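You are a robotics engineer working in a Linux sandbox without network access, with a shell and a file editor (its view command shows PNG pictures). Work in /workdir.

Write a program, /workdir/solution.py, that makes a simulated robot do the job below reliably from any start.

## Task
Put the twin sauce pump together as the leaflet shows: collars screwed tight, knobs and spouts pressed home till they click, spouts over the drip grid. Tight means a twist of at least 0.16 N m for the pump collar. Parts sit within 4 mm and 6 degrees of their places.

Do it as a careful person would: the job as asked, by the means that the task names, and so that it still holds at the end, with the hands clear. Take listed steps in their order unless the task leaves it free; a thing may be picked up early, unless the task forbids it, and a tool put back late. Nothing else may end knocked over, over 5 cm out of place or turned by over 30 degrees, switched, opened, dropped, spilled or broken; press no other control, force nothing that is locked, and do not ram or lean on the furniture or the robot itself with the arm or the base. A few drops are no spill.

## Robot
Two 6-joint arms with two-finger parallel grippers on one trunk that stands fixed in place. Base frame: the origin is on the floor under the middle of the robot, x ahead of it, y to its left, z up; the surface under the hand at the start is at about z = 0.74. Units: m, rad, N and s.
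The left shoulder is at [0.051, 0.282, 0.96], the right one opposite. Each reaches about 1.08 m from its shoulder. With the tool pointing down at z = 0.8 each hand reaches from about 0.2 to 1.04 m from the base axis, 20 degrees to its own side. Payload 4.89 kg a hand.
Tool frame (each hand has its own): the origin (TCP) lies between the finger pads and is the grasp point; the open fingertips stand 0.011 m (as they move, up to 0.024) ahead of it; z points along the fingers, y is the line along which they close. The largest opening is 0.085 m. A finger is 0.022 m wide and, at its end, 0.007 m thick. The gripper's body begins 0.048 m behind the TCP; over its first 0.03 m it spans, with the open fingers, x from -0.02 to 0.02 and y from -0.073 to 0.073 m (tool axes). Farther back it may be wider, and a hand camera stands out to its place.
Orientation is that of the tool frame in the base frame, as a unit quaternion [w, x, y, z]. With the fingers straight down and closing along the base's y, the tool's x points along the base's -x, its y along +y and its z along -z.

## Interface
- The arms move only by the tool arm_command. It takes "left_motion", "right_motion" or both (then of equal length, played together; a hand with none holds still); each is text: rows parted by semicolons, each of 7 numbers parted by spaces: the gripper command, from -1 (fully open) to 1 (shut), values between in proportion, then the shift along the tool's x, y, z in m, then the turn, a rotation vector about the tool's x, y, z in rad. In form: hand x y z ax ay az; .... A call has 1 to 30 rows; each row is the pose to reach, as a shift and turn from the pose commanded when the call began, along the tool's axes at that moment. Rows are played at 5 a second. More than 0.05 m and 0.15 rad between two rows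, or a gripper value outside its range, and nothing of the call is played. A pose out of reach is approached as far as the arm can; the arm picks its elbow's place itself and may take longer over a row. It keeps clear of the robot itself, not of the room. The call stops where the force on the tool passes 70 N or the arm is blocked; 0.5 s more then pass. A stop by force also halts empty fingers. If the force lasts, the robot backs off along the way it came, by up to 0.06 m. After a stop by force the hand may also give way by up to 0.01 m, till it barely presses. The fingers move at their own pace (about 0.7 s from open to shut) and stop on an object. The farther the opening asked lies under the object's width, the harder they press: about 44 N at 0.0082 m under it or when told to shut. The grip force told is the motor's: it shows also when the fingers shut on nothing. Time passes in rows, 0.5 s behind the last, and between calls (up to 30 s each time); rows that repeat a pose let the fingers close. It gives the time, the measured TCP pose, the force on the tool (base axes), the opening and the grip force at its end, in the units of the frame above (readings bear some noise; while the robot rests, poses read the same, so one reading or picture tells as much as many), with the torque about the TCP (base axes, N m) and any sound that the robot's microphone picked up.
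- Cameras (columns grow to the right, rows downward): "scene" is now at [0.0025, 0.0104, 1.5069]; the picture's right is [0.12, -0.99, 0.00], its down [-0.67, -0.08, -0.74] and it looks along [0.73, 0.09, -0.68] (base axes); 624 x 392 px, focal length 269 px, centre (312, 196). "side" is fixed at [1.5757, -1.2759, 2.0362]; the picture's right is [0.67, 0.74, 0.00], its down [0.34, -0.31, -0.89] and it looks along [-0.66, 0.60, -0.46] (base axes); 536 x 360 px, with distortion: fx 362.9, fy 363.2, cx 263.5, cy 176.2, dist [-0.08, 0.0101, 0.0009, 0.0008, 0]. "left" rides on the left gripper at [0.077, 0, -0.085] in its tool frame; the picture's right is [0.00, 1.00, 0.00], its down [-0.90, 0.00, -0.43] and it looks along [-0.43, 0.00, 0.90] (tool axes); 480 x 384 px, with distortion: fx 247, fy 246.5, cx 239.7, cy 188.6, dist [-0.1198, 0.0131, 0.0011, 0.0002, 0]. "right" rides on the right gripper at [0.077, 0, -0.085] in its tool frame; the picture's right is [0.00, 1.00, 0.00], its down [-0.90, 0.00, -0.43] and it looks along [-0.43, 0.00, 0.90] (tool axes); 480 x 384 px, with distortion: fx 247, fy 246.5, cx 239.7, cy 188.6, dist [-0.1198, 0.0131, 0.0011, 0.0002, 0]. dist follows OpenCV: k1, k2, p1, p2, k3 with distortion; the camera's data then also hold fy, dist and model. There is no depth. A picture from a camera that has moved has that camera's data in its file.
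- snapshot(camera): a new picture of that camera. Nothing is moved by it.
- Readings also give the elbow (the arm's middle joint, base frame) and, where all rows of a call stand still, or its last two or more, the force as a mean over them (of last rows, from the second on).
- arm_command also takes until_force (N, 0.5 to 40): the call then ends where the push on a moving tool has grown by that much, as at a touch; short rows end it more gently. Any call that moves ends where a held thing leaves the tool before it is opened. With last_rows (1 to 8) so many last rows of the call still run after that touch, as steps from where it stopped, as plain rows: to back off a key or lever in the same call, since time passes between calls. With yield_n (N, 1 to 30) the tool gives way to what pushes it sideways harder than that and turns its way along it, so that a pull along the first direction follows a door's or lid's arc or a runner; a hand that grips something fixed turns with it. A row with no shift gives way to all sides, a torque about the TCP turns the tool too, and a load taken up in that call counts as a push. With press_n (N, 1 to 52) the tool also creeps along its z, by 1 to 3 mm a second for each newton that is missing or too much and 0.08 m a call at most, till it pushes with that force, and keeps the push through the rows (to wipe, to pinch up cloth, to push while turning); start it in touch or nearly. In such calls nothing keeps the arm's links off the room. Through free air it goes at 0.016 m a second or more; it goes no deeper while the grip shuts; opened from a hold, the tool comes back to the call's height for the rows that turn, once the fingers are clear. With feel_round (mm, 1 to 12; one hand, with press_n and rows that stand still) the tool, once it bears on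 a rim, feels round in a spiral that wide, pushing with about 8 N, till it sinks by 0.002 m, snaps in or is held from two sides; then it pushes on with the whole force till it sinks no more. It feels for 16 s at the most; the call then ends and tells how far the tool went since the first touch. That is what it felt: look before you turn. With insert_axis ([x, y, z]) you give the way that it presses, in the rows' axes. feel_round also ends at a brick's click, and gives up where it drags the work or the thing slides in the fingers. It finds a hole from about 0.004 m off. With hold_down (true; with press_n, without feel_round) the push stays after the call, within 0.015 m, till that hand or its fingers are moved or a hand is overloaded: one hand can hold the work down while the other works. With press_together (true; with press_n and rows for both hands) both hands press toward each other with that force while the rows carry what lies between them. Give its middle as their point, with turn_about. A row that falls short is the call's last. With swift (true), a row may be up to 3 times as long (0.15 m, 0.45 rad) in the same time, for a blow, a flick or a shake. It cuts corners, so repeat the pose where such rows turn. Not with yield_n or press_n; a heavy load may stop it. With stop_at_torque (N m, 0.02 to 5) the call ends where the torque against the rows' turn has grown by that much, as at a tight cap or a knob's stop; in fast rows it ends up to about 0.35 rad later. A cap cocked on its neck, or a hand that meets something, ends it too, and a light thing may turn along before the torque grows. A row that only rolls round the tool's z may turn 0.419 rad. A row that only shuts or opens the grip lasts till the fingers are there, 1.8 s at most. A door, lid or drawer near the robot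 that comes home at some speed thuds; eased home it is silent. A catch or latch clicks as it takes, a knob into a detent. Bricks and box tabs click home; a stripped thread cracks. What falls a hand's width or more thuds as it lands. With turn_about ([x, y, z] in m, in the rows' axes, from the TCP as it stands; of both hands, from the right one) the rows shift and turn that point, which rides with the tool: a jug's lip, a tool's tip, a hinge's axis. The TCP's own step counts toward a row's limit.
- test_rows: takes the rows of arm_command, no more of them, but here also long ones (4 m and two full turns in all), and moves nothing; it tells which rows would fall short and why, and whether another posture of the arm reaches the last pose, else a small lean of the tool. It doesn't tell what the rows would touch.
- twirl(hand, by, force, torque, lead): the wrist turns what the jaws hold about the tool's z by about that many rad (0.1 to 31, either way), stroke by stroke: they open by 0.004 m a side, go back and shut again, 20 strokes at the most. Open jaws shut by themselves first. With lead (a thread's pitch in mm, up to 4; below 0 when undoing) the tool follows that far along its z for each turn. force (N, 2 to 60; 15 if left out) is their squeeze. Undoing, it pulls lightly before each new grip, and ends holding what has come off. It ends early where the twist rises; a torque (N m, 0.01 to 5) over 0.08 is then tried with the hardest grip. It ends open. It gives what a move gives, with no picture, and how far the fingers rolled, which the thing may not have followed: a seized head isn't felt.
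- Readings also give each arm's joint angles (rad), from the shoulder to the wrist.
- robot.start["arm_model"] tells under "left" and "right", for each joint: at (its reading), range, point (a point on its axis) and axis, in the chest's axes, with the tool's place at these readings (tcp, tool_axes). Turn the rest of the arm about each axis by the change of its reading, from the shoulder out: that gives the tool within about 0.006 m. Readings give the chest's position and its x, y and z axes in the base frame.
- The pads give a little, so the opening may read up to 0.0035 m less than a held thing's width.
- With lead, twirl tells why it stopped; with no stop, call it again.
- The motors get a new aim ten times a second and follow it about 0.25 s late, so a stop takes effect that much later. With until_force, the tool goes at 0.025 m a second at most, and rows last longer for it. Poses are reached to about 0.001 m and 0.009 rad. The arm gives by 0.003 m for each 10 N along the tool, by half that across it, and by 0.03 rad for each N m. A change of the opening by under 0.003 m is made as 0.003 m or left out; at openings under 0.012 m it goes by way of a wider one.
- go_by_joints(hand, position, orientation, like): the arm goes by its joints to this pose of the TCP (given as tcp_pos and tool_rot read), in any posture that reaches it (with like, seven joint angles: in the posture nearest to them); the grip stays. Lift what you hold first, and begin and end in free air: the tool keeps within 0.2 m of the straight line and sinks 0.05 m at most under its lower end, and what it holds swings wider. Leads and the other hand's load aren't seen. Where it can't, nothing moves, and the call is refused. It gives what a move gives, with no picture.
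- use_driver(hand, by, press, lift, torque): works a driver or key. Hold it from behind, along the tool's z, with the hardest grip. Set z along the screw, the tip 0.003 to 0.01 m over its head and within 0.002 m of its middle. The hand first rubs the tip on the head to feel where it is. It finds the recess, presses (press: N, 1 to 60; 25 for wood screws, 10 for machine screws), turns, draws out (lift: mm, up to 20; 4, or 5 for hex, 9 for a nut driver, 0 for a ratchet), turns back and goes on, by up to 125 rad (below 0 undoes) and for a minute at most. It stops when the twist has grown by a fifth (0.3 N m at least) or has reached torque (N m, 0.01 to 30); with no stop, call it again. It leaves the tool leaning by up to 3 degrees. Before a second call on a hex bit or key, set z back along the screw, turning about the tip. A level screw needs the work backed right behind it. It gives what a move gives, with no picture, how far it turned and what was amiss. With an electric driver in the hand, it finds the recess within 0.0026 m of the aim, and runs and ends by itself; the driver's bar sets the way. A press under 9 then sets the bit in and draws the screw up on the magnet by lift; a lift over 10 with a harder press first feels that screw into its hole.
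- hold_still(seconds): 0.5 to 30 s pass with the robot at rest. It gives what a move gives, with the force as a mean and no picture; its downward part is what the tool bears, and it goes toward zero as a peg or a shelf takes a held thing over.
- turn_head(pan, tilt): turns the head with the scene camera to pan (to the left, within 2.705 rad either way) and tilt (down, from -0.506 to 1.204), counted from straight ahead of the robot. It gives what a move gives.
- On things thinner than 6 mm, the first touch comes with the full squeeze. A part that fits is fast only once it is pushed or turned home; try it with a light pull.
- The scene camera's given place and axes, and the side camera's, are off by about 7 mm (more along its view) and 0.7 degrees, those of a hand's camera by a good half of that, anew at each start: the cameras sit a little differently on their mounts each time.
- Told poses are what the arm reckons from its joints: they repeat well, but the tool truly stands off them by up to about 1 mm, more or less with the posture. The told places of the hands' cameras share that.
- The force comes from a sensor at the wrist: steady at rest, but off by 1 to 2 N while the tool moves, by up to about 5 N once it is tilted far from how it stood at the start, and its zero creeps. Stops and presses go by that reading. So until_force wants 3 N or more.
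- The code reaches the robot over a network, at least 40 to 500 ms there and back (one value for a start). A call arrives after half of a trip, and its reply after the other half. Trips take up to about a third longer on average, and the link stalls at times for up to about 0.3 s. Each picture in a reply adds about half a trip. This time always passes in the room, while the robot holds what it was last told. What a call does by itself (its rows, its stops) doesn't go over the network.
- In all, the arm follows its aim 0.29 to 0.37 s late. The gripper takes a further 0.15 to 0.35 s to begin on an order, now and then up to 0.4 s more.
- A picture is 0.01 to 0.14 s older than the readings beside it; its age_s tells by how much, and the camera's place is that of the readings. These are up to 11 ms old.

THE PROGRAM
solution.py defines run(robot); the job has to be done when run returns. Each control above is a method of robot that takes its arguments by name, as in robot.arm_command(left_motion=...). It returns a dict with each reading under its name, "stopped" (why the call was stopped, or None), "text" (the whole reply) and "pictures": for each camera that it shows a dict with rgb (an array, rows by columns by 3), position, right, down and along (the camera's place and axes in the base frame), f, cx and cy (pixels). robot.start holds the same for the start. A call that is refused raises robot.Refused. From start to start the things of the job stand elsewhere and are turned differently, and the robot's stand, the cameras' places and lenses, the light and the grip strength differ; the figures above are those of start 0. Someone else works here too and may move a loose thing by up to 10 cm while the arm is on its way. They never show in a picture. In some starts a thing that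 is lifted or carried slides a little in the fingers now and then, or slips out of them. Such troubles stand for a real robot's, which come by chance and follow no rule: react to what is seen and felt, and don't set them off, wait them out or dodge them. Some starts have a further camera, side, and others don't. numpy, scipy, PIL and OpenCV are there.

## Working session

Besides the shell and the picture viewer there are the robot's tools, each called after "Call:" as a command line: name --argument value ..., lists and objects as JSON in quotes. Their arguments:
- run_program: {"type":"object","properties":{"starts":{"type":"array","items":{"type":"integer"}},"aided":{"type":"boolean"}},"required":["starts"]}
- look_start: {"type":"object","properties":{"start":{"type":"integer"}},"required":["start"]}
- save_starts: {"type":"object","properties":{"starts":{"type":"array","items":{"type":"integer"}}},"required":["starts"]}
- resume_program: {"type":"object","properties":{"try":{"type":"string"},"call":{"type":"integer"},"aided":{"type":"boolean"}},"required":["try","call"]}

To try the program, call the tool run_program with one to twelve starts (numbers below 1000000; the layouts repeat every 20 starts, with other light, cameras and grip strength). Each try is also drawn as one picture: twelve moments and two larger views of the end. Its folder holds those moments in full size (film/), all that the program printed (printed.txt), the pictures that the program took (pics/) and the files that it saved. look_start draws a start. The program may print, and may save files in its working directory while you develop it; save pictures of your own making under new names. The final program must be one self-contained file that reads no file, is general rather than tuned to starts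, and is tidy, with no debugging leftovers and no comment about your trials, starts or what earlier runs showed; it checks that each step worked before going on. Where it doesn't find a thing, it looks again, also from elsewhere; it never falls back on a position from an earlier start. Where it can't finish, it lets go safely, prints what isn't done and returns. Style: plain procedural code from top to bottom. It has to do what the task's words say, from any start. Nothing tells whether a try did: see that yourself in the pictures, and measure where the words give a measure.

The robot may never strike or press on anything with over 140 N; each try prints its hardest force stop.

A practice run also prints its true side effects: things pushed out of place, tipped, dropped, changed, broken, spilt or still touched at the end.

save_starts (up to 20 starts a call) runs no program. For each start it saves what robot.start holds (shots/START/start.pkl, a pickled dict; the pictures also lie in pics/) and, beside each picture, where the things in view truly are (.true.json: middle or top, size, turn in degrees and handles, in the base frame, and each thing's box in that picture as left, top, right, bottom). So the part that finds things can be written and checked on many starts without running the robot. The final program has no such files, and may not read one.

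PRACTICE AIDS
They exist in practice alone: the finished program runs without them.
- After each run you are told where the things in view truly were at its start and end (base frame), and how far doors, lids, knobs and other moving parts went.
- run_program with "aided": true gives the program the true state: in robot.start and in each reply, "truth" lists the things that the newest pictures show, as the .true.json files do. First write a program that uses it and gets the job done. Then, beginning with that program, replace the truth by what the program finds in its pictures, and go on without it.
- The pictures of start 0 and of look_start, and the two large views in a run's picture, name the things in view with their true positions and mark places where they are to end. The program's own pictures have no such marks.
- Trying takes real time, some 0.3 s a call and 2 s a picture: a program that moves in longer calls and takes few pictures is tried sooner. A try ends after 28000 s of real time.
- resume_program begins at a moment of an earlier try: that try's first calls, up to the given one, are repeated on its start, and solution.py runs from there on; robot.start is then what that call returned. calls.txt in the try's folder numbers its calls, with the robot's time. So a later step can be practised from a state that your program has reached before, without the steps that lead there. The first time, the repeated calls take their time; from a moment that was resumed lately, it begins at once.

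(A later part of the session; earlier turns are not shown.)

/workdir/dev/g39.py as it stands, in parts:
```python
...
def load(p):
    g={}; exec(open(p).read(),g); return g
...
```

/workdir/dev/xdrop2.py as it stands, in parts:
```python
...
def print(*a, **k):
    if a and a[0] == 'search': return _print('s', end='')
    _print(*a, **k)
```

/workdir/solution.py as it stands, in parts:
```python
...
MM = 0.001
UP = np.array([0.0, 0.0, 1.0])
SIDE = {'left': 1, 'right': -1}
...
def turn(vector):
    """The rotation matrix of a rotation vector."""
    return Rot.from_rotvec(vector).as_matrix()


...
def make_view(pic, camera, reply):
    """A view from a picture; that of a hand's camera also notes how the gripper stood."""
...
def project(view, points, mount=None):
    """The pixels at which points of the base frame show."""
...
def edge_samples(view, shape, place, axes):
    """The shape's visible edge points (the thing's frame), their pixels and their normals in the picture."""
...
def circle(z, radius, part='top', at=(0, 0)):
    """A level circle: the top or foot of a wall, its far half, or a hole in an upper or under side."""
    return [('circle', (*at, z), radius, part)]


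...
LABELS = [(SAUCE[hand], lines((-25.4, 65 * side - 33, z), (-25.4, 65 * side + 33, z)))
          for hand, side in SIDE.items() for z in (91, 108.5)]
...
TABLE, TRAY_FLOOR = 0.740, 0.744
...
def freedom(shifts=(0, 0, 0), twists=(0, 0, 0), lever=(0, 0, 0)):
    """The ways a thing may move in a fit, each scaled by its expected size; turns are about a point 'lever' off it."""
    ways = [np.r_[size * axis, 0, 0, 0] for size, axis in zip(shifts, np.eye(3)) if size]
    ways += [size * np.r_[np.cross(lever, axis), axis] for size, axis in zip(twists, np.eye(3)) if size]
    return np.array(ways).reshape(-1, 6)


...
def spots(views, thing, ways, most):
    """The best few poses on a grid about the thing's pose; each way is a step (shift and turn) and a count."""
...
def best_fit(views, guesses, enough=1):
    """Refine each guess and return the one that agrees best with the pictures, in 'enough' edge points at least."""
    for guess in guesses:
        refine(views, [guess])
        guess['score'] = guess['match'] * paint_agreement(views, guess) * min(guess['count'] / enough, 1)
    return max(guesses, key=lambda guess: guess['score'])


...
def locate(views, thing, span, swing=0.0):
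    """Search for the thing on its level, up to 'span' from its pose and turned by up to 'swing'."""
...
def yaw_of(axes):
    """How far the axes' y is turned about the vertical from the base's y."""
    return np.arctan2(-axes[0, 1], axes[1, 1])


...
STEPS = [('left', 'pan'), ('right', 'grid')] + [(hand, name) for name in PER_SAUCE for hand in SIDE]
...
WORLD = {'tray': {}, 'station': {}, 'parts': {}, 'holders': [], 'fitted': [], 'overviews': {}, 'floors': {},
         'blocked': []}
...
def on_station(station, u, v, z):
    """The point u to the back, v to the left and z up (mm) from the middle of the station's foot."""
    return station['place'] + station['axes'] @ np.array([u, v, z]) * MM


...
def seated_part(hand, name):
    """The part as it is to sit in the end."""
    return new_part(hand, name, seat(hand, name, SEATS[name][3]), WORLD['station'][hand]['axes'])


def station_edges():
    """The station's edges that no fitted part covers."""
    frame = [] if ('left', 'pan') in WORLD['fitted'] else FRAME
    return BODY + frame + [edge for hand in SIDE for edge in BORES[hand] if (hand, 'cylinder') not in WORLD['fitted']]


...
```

View /workdir/pics/a.png

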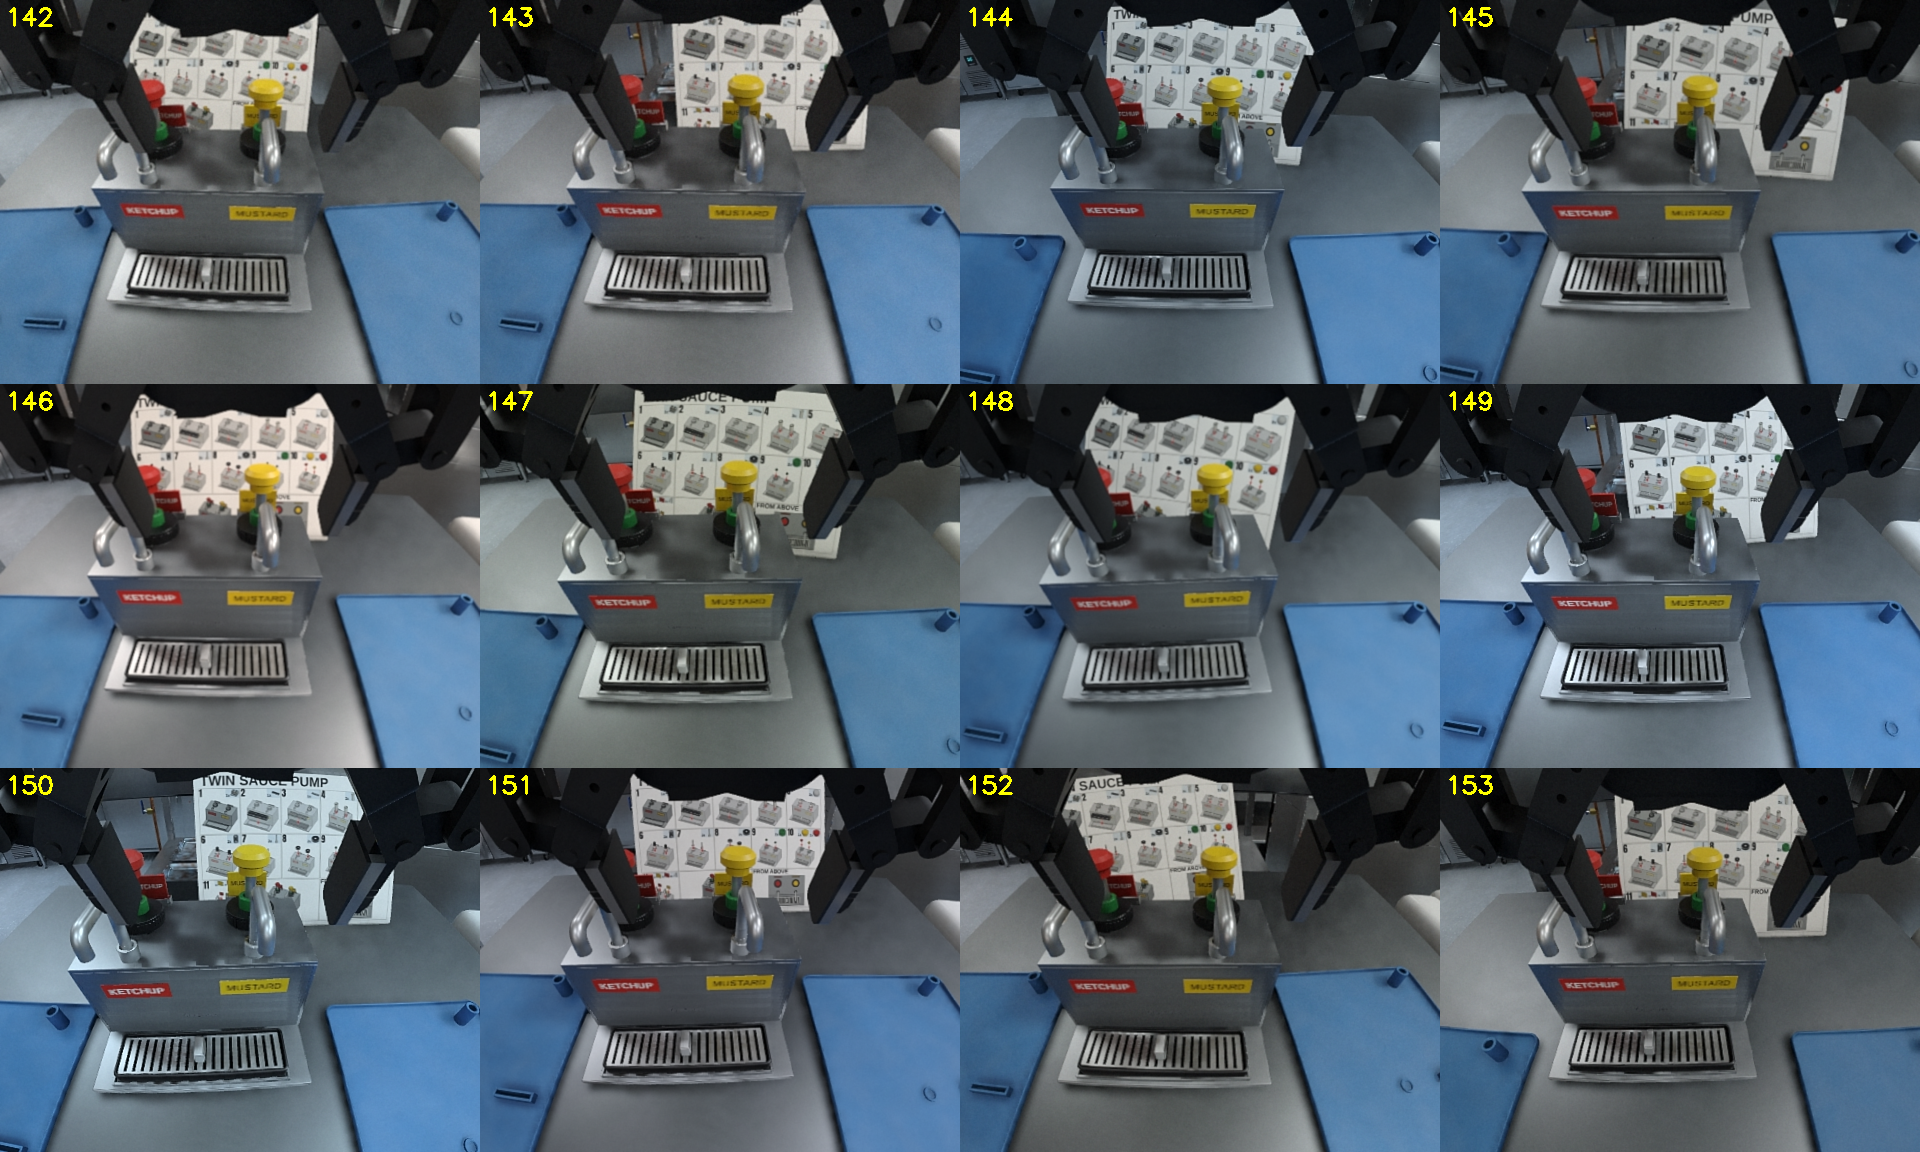

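```bash
cd /workdir; cat > dev/g52.py <<'EOF'
import glob, json
exec(open('/workdir/solution.py').read())
for d in sorted(glob.glob('/workdir/runs/044_*')):
    p = sorted(glob.glob(d + '/pics/*_right.png'), key=lambda s: int(s.split('/')[-1].split('_')[0]))[-1]
    pic = json.load(open(p[:-3] + 'json')); pic['rgb'] = cv2.imread(p)[..., ::-1].copy()
    v = make_view(pic, 'scene', None)
    WORLD['fitted'] = list(STEPS)
    st = dict(shape=station_edges(), paint=LABELS, place=np.r_[v['place'][0] + 0.21, v['place'][1] + 0.04, TABLE], axes=np.eye(3), free=freedom((0.01, 0.01, 0.004), (0.01, 0.01, 0.1)))
    st = locate([v], st, 0.06, 0.12); st = locate([v], st, 0.004, 0.02)
    WORLD['station'] = {'left': st, 'right': st}; out = [f"st {st['score']:.2f}"]
    for h in SIDE:
        q = seated_part(h, 'spout'); q['free'] = freedom((0.0007, 0.0007, 0.002), (0, 0, 0.1))
        f = best_fit([v], spots([v], q, [(freedom((0, 0, 0.001))[0], 4), (freedom((0, 0, 0), (0, 0, 0.02))[0], 10)], 3))
        out.append(f"{h} spout yaw {np.degrees(yaw_of(f['axes']) - yaw_of(st['axes'])):5.1f} dz {(f['place'] - q['place'])[2] / MM:4.1f} s {f['score']:.2f}")
    q = seated_part('right', 'knob'); q['free'] = freedom((0.0003, 0.001, 0.003))
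    f = best_fit([v], spots([v], q, [(freedom((0, 0, 0.001))[0], 8), (freedom((0, 0.001, 0))[0], 3)], 3))
    out.append(f"knob dz {(f['place'] - q['place'])[2] / MM:4.1f} s {f['score']:.2f}")
    print(d[-3:], ' | '.join(out), flush=True)
EOF
python3 dev/g52.py
python3 - <<'EOF'
import glob, collections, difflib
S = {}
for d in sorted(glob.glob('/workdir/runs/044_*')):
    L = [l.split() for l in open(d + '/calls.txt') if l[:1].isdigit()]
    seq = []; n = 0
    for l in L:
        if l[3] == 'arm_command': n += 1
        else: seq.append((l[3][:2], n, l[0], l[1])); n = 0
    S[d[-3:]] = seq
    print(d[-3:], dict(collections.Counter(l[3] for l in L)))
for k, s in S.items():
    print(k, ' '.join(('T' if a == 'tw' else '') + str(n) for a, n, _, _ in s[11:]))
EOF
```

```text
142 st 0.44 | left spout yaw   0.3 dz -1.4 s 0.23 | right spout yaw   1.5 dz  0.2 s 0.45 | knob dz -0.0 s 0.44
143 st 0.45 | left spout yaw   0.3 dz -1.7 s 0.27 | right spout yaw   1.6 dz -0.3 s 0.43 | knob dz  0.4 s 0.50
144 st 0.43 | left spout yaw  -0.3 dz -1.0 s 0.28 | right spout yaw   1.2 dz -0.0 s 0.48 | knob dz  0.8 s 0.50
145 st 0.45 | left spout yaw   0.4 dz -2.3 s 0.32 | right spout yaw   0.8 dz -2.4 s 0.37 | knob dz  0.3 s 0.47
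146 st 0.44 | left spout yaw  -0.6 dz -2.2 s 0.30 | right spout yaw   1.2 dz -1.1 s 0.42 | knob dz  0.1 s 0.49
147 st 0.43 | left spout yaw   0.8 dz -1.5 s 0.26 | right spout yaw   1.1 dz -0.7 s 0.41 | knob dz  0.6 s 0.45
148 st 0.43 | left spout yaw   0.5 dz -1.8 s 0.31 | right spout yaw   1.9 dz -0.6 s 0.40 | knob dz -0.0 s 0.49
149 st 0.47 | left spout yaw  -1.5 dz -1.1 s 0.36 | right spout yaw   0.5 dz -0.4 s 0.44 | knob dz  0.4 s 0.54
150 st 0.48 | left spout yaw  -0.4 dz -1.2 s 0.34 | right spout yaw  -6.0 dz  0.1 s 0.43 | knob dz  0.3 s 0.48
151 st 0.43 | left spout yaw   0.2 dz -1.5 s 0.40 | right spout yaw   1.5 dz -0.0 s 0.44 | knob dz  0.8 s 0.52
152 st 0.45 | left spout yaw  -0.1 dz -1.1 s 0.27 | right spout yaw   0.9 dz -1.1 s 0.44 | knob dz  0.3 s 0.51
153 st 0.45 | left spout yaw   0.2 dz -0.9 s 0.27 | right spout yaw  -0.5 dz -0.2 s 0.40 | knob dz -0.2 s 0.47
142 {'turn_head': 1, 'snapshot': 111, 'arm_command': 559, 'twirl': 2}
143 {'turn_head': 1, 'snapshot': 117, 'arm_command': 582, 'twirl': 2}
144 {'turn_head': 1, 'snapshot': 111, 'arm_command': 559, 'twirl': 2}
145 {'turn_head': 1, 'snapshot': 117, 'arm_command': 592, 'twirl': 2}
146 {'turn_head': 1, 'snapshot': 111, 'arm_command': 562, 'twirl': 2}
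147 {'turn_head': 1, 'snapshot': 111, 'arm_command': 575, 'twirl': 2}
148 {'turn_head': 1, 'snapshot': 113, 'arm_command': 562, 'twirl': 2}
149 {'turn_head': 1, 'snapshot': 112, 'arm_command': 585, 'twirl': 2}
150 {'turn_head': 1, 'snapshot': 116, 'arm_command': 579, 'twirl': 2}
151 {'turn_head': 1, 'snapshot': 111, 'arm_command': 563, 'twirl': 2}
152 {'turn_head': 1, 'snapshot': 111, 'arm_command': 559, 'twirl': 2}
153 {'turn_head': 1, 'snapshot': 115, 'arm_command': 591, 'twirl': 2}
142 1 3 1 2 1 13 1 2 1 3 2 2 6 24 4 2 2 6 8 4 2 8 8 4 2 8 10 4 2 2 7 11 4 2 2 7 6 4 2 2 7 6 4 2 2 7 11 4 2 8 11 4 2 8 11 4 2 2 7 T8 6 2 2 7 T4 6 2 2 7 12 4 2 2 7 10 4 2 2 7 19 2 2 7 16 2 2 7 10 4 2 2 7 13 4 2 8 1 16 2 8 1 22 1
143 1 3 1 2 1 13 1 2 1 3 2 2 5 4 4 4 3 2 6 26 4 2 2 6 10 4 2 8 6 4 2 8 11 4 2 2 7 8 4 2 2 7 8 4 2 2 7 11 4 2 2 7 6 4 2 8 10 4 2 8 11 4 2 2 7 T9 6 2 2 7 T3 6 2 2 7 12 4 2 2 7 8 4 2 2 7 19 2 2 7 14 2 2 7 7 4 2 2 7 12 4 2 8 1 19 2 8 1 27 1
144 1 3 1 2 1 13 1 2 1 3 2 2 6 24 4 2 2 6 11 4 2 8 11 4 2 8 6 4 2 2 7 11 4 2 2 7 11 4 2 2 7 11 4 2 2 7 7 4 2 8 11 4 2 8 7 4 2 2 7 T8 6 2 2 7 T3 6 2 2 7 7 4 2 2 7 7 4 2 2 7 19 2 2 7 13 2 2 7 12 4 2 2 7 11 4 2 8 1 20 2 8 1 26 1
145 1 3 1 2 1 13 1 2 1 3 2 2 6 22 4 2 2 6 12 4 2 8 11 4 2 8 11 4 2 2 7 6 4 2 2 7 11 4 2 2 7 11 4 2 2 7 11 4 2 8 10 4 2 8 11 4 2 2 7 T7 6 2 2 7 T3 6 2 2 7 12 4 2 2 5 3 3 4 3 2 7 12 4 2 2 7 18 2 2 7 14 2 2 7 12 4 2 2 7 13 4 2 8 1 19 2 8 1 23 1
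146 1 3 1 2 1 13 1 2 1 3 2 2 6 21 4 2 2 6 11 4 2 8 6 4 2 8 8 4 2 2 7 11 4 2 2 7 6 4 2 2 7 10 4 2 2 7 12 4 2 8 10 4 2 8 11 4 2 2 7 T8 6 2 2 7 T8 6 2 2 7 11 4 2 2 7 12 4 2 2 7 14 2 2 7 14 2 2 7 9 4 2 2 7 12 4 2 8 1 18 2 8 1 27 1
147 1 3 1 2 1 13 1 2 1 3 2 2 6 26 4 2 2 6 8 4 2 8 11 4 2 8 11 4 2 2 7 8 4 2 2 7 11 4 2 2 7 11 4 2 2 7 10 4 2 8 11 4 2 8 11 4 2 2 7 T11 6 2 2 7 T8 6 2 2 7 12 4 2 2 7 7 4 2 2 7 19 2 2 7 16 2 2 7 7 4 2 2 7 12 4 2 8 1 19 2 8 1 23 1
148 1 3 1 2 1 13 1 2 1 3 2 2 6 22 4 2 2 6 7 4 2 8 6 4 2 8 11 4 2 2 7 6 4 2 2 7 7 9 9 4 2 2 7 11 4 2 2 7 11 4 2 8 11 4 2 8 6 4 2 2 7 T3 6 2 2 7 T6 6 2 2 7 9 4 2 2 7 12 4 2 2 7 18 2 2 6 14 2 2 7 12 4 2 2 7 7 4 2 8 1 18 2 8 1 25 1
149 1 3 1 2 1 13 1 2 1 3 2 2 6 24 4 2 2 6 11 4 2 8 11 4 2 8 11 4 2 2 7 9 4 2 2 7 11 9 4 2 2 7 11 4 2 2 7 11 4 2 8 11 4 2 8 7 4 2 2 7 T8 6 2 2 7 T8 6 2 2 7 12 4 2 2 7 12 4 2 2 7 18 2 2 7 14 2 2 7 7 4 2 2 7 12 4 2 8 1 20 2 8 1 25 1
150 1 3 1 2 1 13 1 2 1 3 2 2 6 26 4 2 2 6 11 4 2 5 4 4 4 3 8 11 4 2 8 6 4 2 2 7 10 4 2 2 7 11 4 2 2 7 7 4 2 2 7 11 4 2 8 11 4 2 8 10 4 2 2 7 T6 6 2 2 7 T8 6 2 2 7 12 4 2 2 7 7 4 2 2 7 18 2 2 6 13 2 2 7 9 4 2 2 7 8 4 2 8 1 17 2 8 1 25 1
151 1 3 1 2 1 13 1 2 1 3 2 2 6 25 4 2 2 6 11 4 2 8 11 4 2 8 7 4 2 2 7 7 4 2 2 7 11 4 2 2 7 8 4 2 2 7 7 4 2 8 11 4 2 8 11 4 2 2 7 T4 6 2 2 7 T8 6 2 2 7 9 4 2 2 7 10 4 2 2 7 14 2 2 7 19 2 2 7 12 4 2 2 7 12 4 2 8 1 19 2 8 1 24 1
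152 1 3 1 2 1 13 1 2 1 3 2 2 6 21 4 2 2 6 7 4 2 8 6 4 2 8 11 4 2 2 7 6 4 2 2 7 11 4 2 2 7 9 4 2 2 7 11 4 2 8 11 4 2 8 11 4 2 2 7 T8 6 2 2 7 T4 6 2 2 7 7 4 2 2 7 12 4 2 2 7 14 2 2 7 19 2 2 7 12 4 2 2 7 12 4 2 8 1 17 2 8 1 27 1
153 1 3 1 2 1 13 1 2 1 13 1 2 1 3 2 2 6 26 4 2 2 6 11 4 2 8 11 4 2 8 11 4 2 2 7 11 4 2 2 7 8 4 2 2 7 7 4 2 2 7 11 4 2 8 9 4 2 8 7 4 2 2 7 T8 6 2 2 7 T8 6 2 2 7 12 4 2 2 7 12 3 2 2 7 18 2 2 7 18 2 2 7 7 4 2 2 7 12 4 2 8 1 19 2 8 1 26 1
```

```bash
cd /workdir; ls runs/044_start150/pics; cat > dev/g53.py <<'EOF'
import glob, json
exec(open('/workdir/solution.py').read())
rows = []
for s in ('150', '148'):
    d = '/workdir/runs/044_start' + s
    row = []
    for p in sorted(glob.glob(d + '/pics/*_right.png'), key=lambda s: int(s.split('/')[-1].split('_')[0]))[-2:]:
        pic = json.load(open(p[:-3] + 'json')); pic['rgb'] = cv2.imread(p)[..., ::-1].copy()
        v = make_view(pic, 'scene', None)
        WORLD['fitted'] = list(STEPS)
        near = {'150': (0.937, 0.057), '148': (0.91, 0.058)}[s]
        st = dict(shape=station_edges(), paint=LABELS, place=np.r_[near, TABLE], axes=turn(0.05 * UP), free=freedom((0.01, 0.01, 0.004), (0.01, 0.01, 0.1)))
        st = locate([v], st, 0.02, 0.04); st = locate([v], st, 0.004, 0.02)
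        WORLD['station'] = {'left': st, 'right': st}
        sc = []
        for yaw in range(-10, 11, 2):
            q = seated_part('right', 'spout'); q['axes'] = turn(np.radians(yaw) * UP) @ q['axes']; q['free'] = freedom((0.0004, 0.0004, 0.0005))
            sc.append(f"{yaw}:{best_fit([v], [q])['score']:.2f}")
        print(s, p.split('/')[-1], f"st {st['score']:.2f}", ' '.join(sc))
        c = project(v, np.array([on_station(st, -35, -65, 180)]))[0]; k = 5.0
        M = np.array([[-k, 0, 200 + k * c[0]], [0, -k, 250 + k * c[1]]])
        for yaw in (0, -6):
            im = cv2.warpAffine(pic['rgb'], M, (400, 500), flags=cv2.INTER_CUBIC)
            q = seated_part('right', 'spout'); q['axes'] = turn(np.radians(yaw) * UP) @ q['axes']
            for x, y in edge_samples(v, q['shape'], q['place'], q['axes'])[1] @ M[:, :2].T + M[:, 2]:
                cv2.circle(im, (int(round(x)), int(round(y))), 1, (255, 0, 255), -1)
            cv2.putText(im, f'{s} model yaw {yaw}', (5, 20), 0, 0.6, (0, 255, 255), 2)
            row.append(im)
    rows.append(np.hstack(row))
cv2.imwrite('/workdir/pics/a.png', np.vstack(rows)[..., ::-1])
EOF
python3 dev/g53.py
```

```text
000_left.json
000_left.png
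000_right.json
000_right.png
000_scene.json
000_scene.png
000_side.json
000_side.png
002_scene.json
002_scene.png
004_left.json
004_left.png
007_left.json
007_left.png
009_left.json
009_left.png
012_left.json
012_left.png
014_left.json
014_left.png
020_right.json
020_right.png
022_right.json
022_right.png
025_right.json
025_right.png
027_right.json
027_right.png
030_right.json
030_right.png
036_left.json
036_left.png
038_left.json
038_left.png
042_right.json
042_right.png
045_right.json
045_right.png
064_left.json
064_left.png
066_left.json
066_left.png
070_right.json
070_right.png
073_right.json
073_right.png
078_left.json
078_left.png
081_left.json
081_left.png
085_left.json
085_left.png
093_left.json
093_left.png
125_left.json
125_left.png
131_right.json
131_right.png
134_right.json
134_right.png
138_right.json
138_right.png
146_right.json
146_right.png
159_right.json
159_right.png
165_left.json
165_left.png
168_left.json
168_left.png
175_left.json
175_left.png
180_left.json
180_left.png
186_left.json
186_left.png
191_left.json
191_left.png
195_left.json
195_left.png
205_left.json
205_left.png
218_left.json
218_left.png
224_right.json
224_right.png
227_right.json
227_right.png
237_right.json
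237_right.png
245_right.json
245_right.png
250_left.json
250_left.png
253_left.json
253_left.png
257_left.json
257_left.png
265_left.json
265_left.png
277_left.json
277_left.png
282_right.json
282_right.png
285_right.json
285_right.png
289_right.json
289_right.png
297_right.json
297_right.png
310_right.json
310_right.png
315_left.json
315_left.png
318_left.json
318_left.png
322_left.json
322_left.png
330_left.json
330_left.png
339_left.json
339_left.png
344_right.json
344_right.png
347_right.json
347_right.png
350_right.json
350_right.png
359_right.json
359_right.png
371_right.json
371_right.png
377_left.json
377_left.png
380_left.json
380_left.png
389_left.json
389_left.png
402_left.json
402_left.png
407_right.json
407_right.png
410_right.json
410_right.png
420_right.json
420_right.png
431_right.json
431_right.png
437_left.json
437_left.png
440_left.json
440_left.png
443_left.json
443_left.png
451_left.json
451_left.png
467_right.json
467_right.png
470_right.json
470_right.png
473_right.json
473_right.png
481_right.json
481_right.png
499_left.json
499_left.png
502_left.json
502_left.png
505_left.json
505_left.png
513_left.json
513_left.png
527_left.json
527_left.png
532_right.json
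532_right.png
535_right.json
535_right.png
538_right.json
538_right.png
546_right.json
546_right.png
555_right.json
555_right.png
560_left.json
560_left.png
563_left.json
563_left.png
566_left.json
566_left.png
574_left.json
574_left.png
594_right.json
594_right.png
597_right.json
597_right.png
600_right.json
600_right.png
607_right.json
607_right.png
622_left.json
622_left.png
625_left.json
625_left.png
628_left.json
628_left.png
636_left.json
636_left.png
646_left.json
646_left.png
652_right.json
652_right.png
655_right.json
655_right.png
658_right.json
658_right.png
666_right.json
666_right.png
675_right.json
675_right.png
680_left.json
680_left.png
684_left.json
684_left.png
693_left.json
693_left.png
695_right.json
695_right.png
713_right.json
713_right.png
716_right.json
716_right.png
726_right.json
726_right.png
728_left.json
728_left.png
754_right.json
754_right.png
757_right.json
757_right.png
150 754_right.png st 0.52 -10:0.26 -8:0.25 -6:0.29 -4:0.29 -2:0.36 0:0.44 2:0.37 4:0.24 6:0.24 8:0.22 10:0.22
150 757_right.png st 0.48 -10:0.28 -8:0.29 -6:0.43 -4:0.32 -2:0.26 0:0.39 2:0.34 4:0.30 6:0.28 8:0.23 10:0.23
148 731_right.png st 0.41 -10:0.22 -8:0.19 -6:0.22 -4:0.27 -2:0.28 0:0.30 2:0.30 4:0.16 6:0.20 8:0.16 10:0.17
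148 733_right.png st 0.43 -10:0.25 -8:0.24 -6:0.30 -4:0.25 -2:0.30 0:0.36 2:0.38 4:0.25 6:0.25 8:0.18 10:0.21
```

View /workdir/pics/a.png

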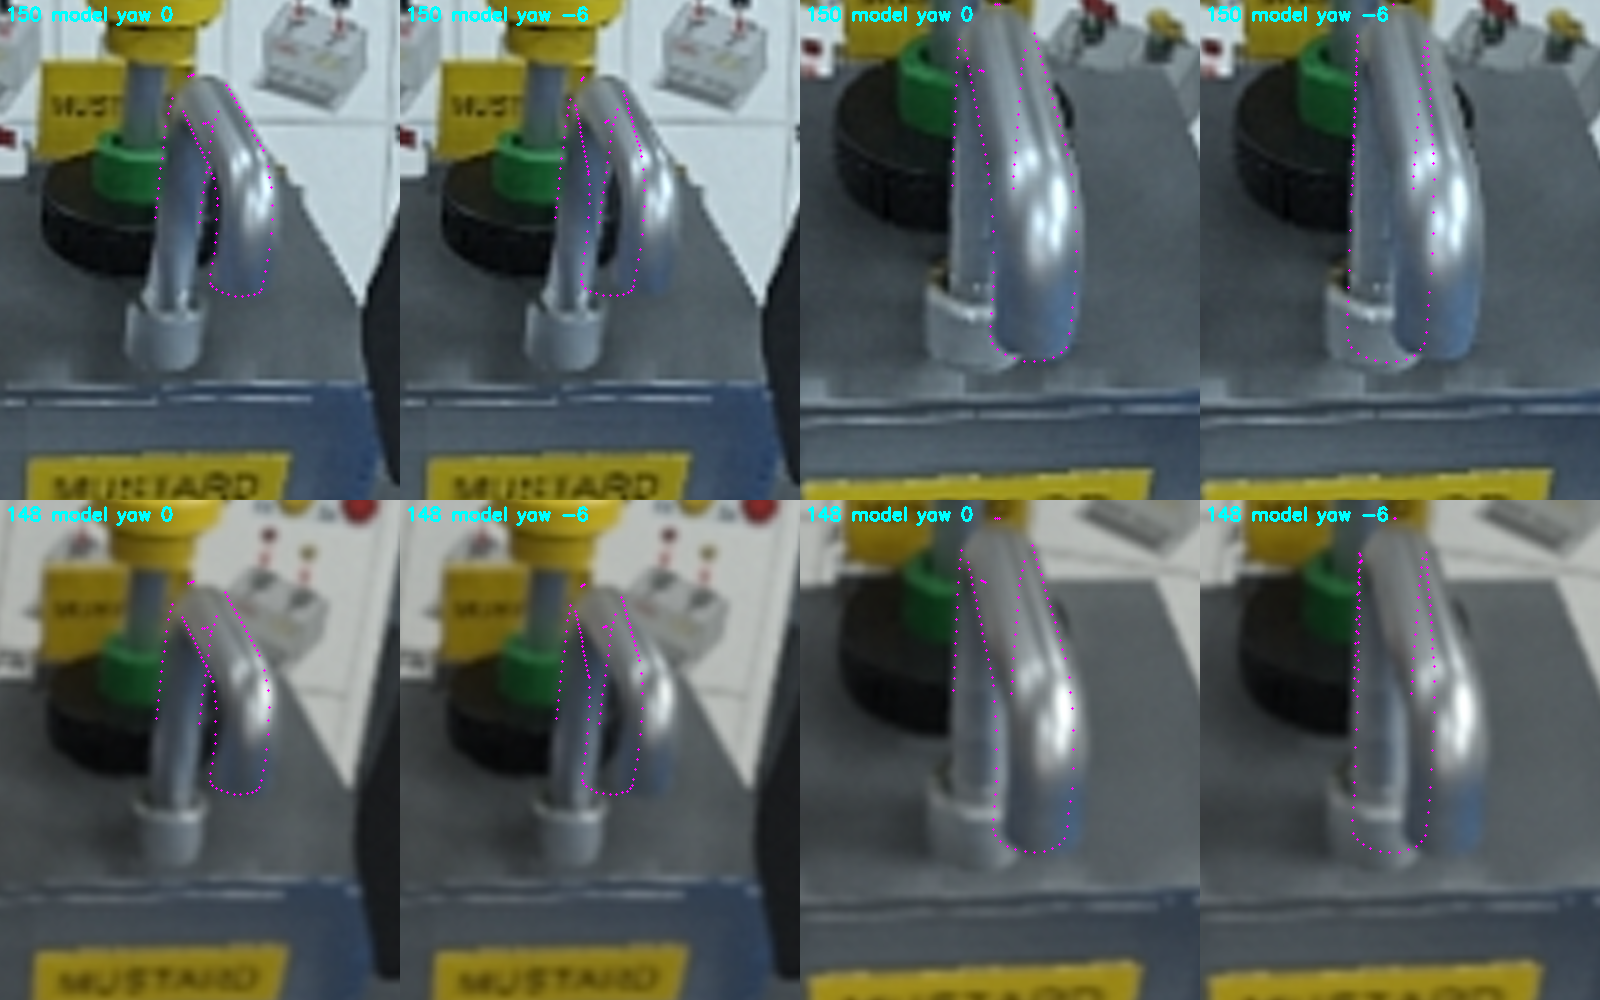

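```bash
cd /workdir; for s in 143 145 148 149 150 153; do echo -n "$s $(ls runs/044_start$s/pics/*.png | wc -l); "; done; echo; python3 - <<'EOF'
import glob, cv2, numpy as np, os
def P(s): return sorted([p for p in glob.glob(f'/workdir/runs/044_start{s}/pics/*.png') if not os.path.basename(p).startswith('000')], key=lambda s: int(s.split('/')[-1].split('_')[0]))
def tile(p, s):
    im = cv2.imread(p)
    im = im[::-1, ::-1].copy() if 'scene' not in p and '/pics/' in p else im
    im = cv2.resize(im, (400, 320)); cv2.putText(im, f'{s} ' + os.path.basename(p)[:-4], (5, 22), 0, 0.65, (0, 255, 255), 2); return im
rows = []
for s, idx in ((143, (19, 20, 22, 24)), (145, (87, 88, 90, 92)), (150, (30, 31, 33, 35)), (153, (12, 16, 17, 20))):
    ps = P(s)
    if len(ps) > max(idx): rows.append(np.hstack([tile(ps[i], s) for i in idx]))
    else: print(s, 'only', len(ps))
cv2.imwrite('/workdir/pics/a.png', np.vstack(rows))
EOF
```

```text
143 121; 145 121; 148 117; 149 116; 150 120; 153 119; 
```

View /workdir/pics/a.png

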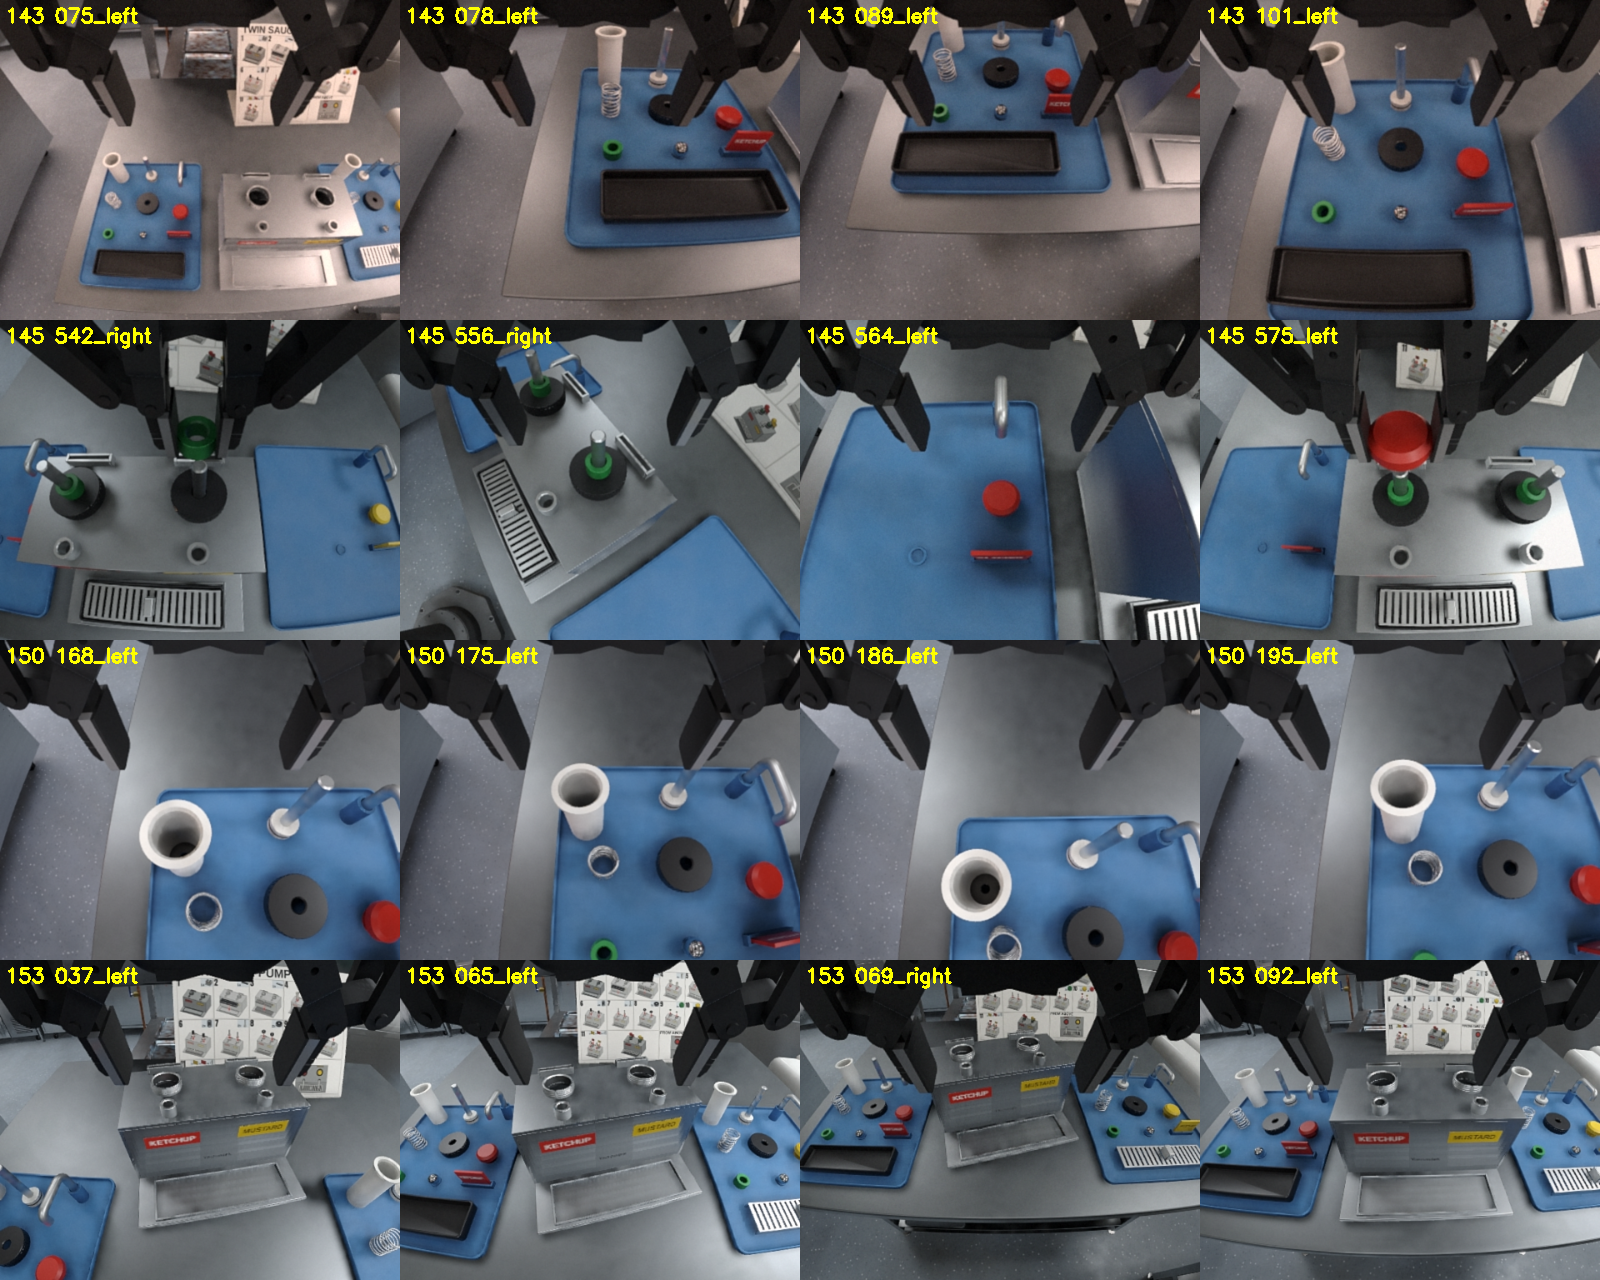

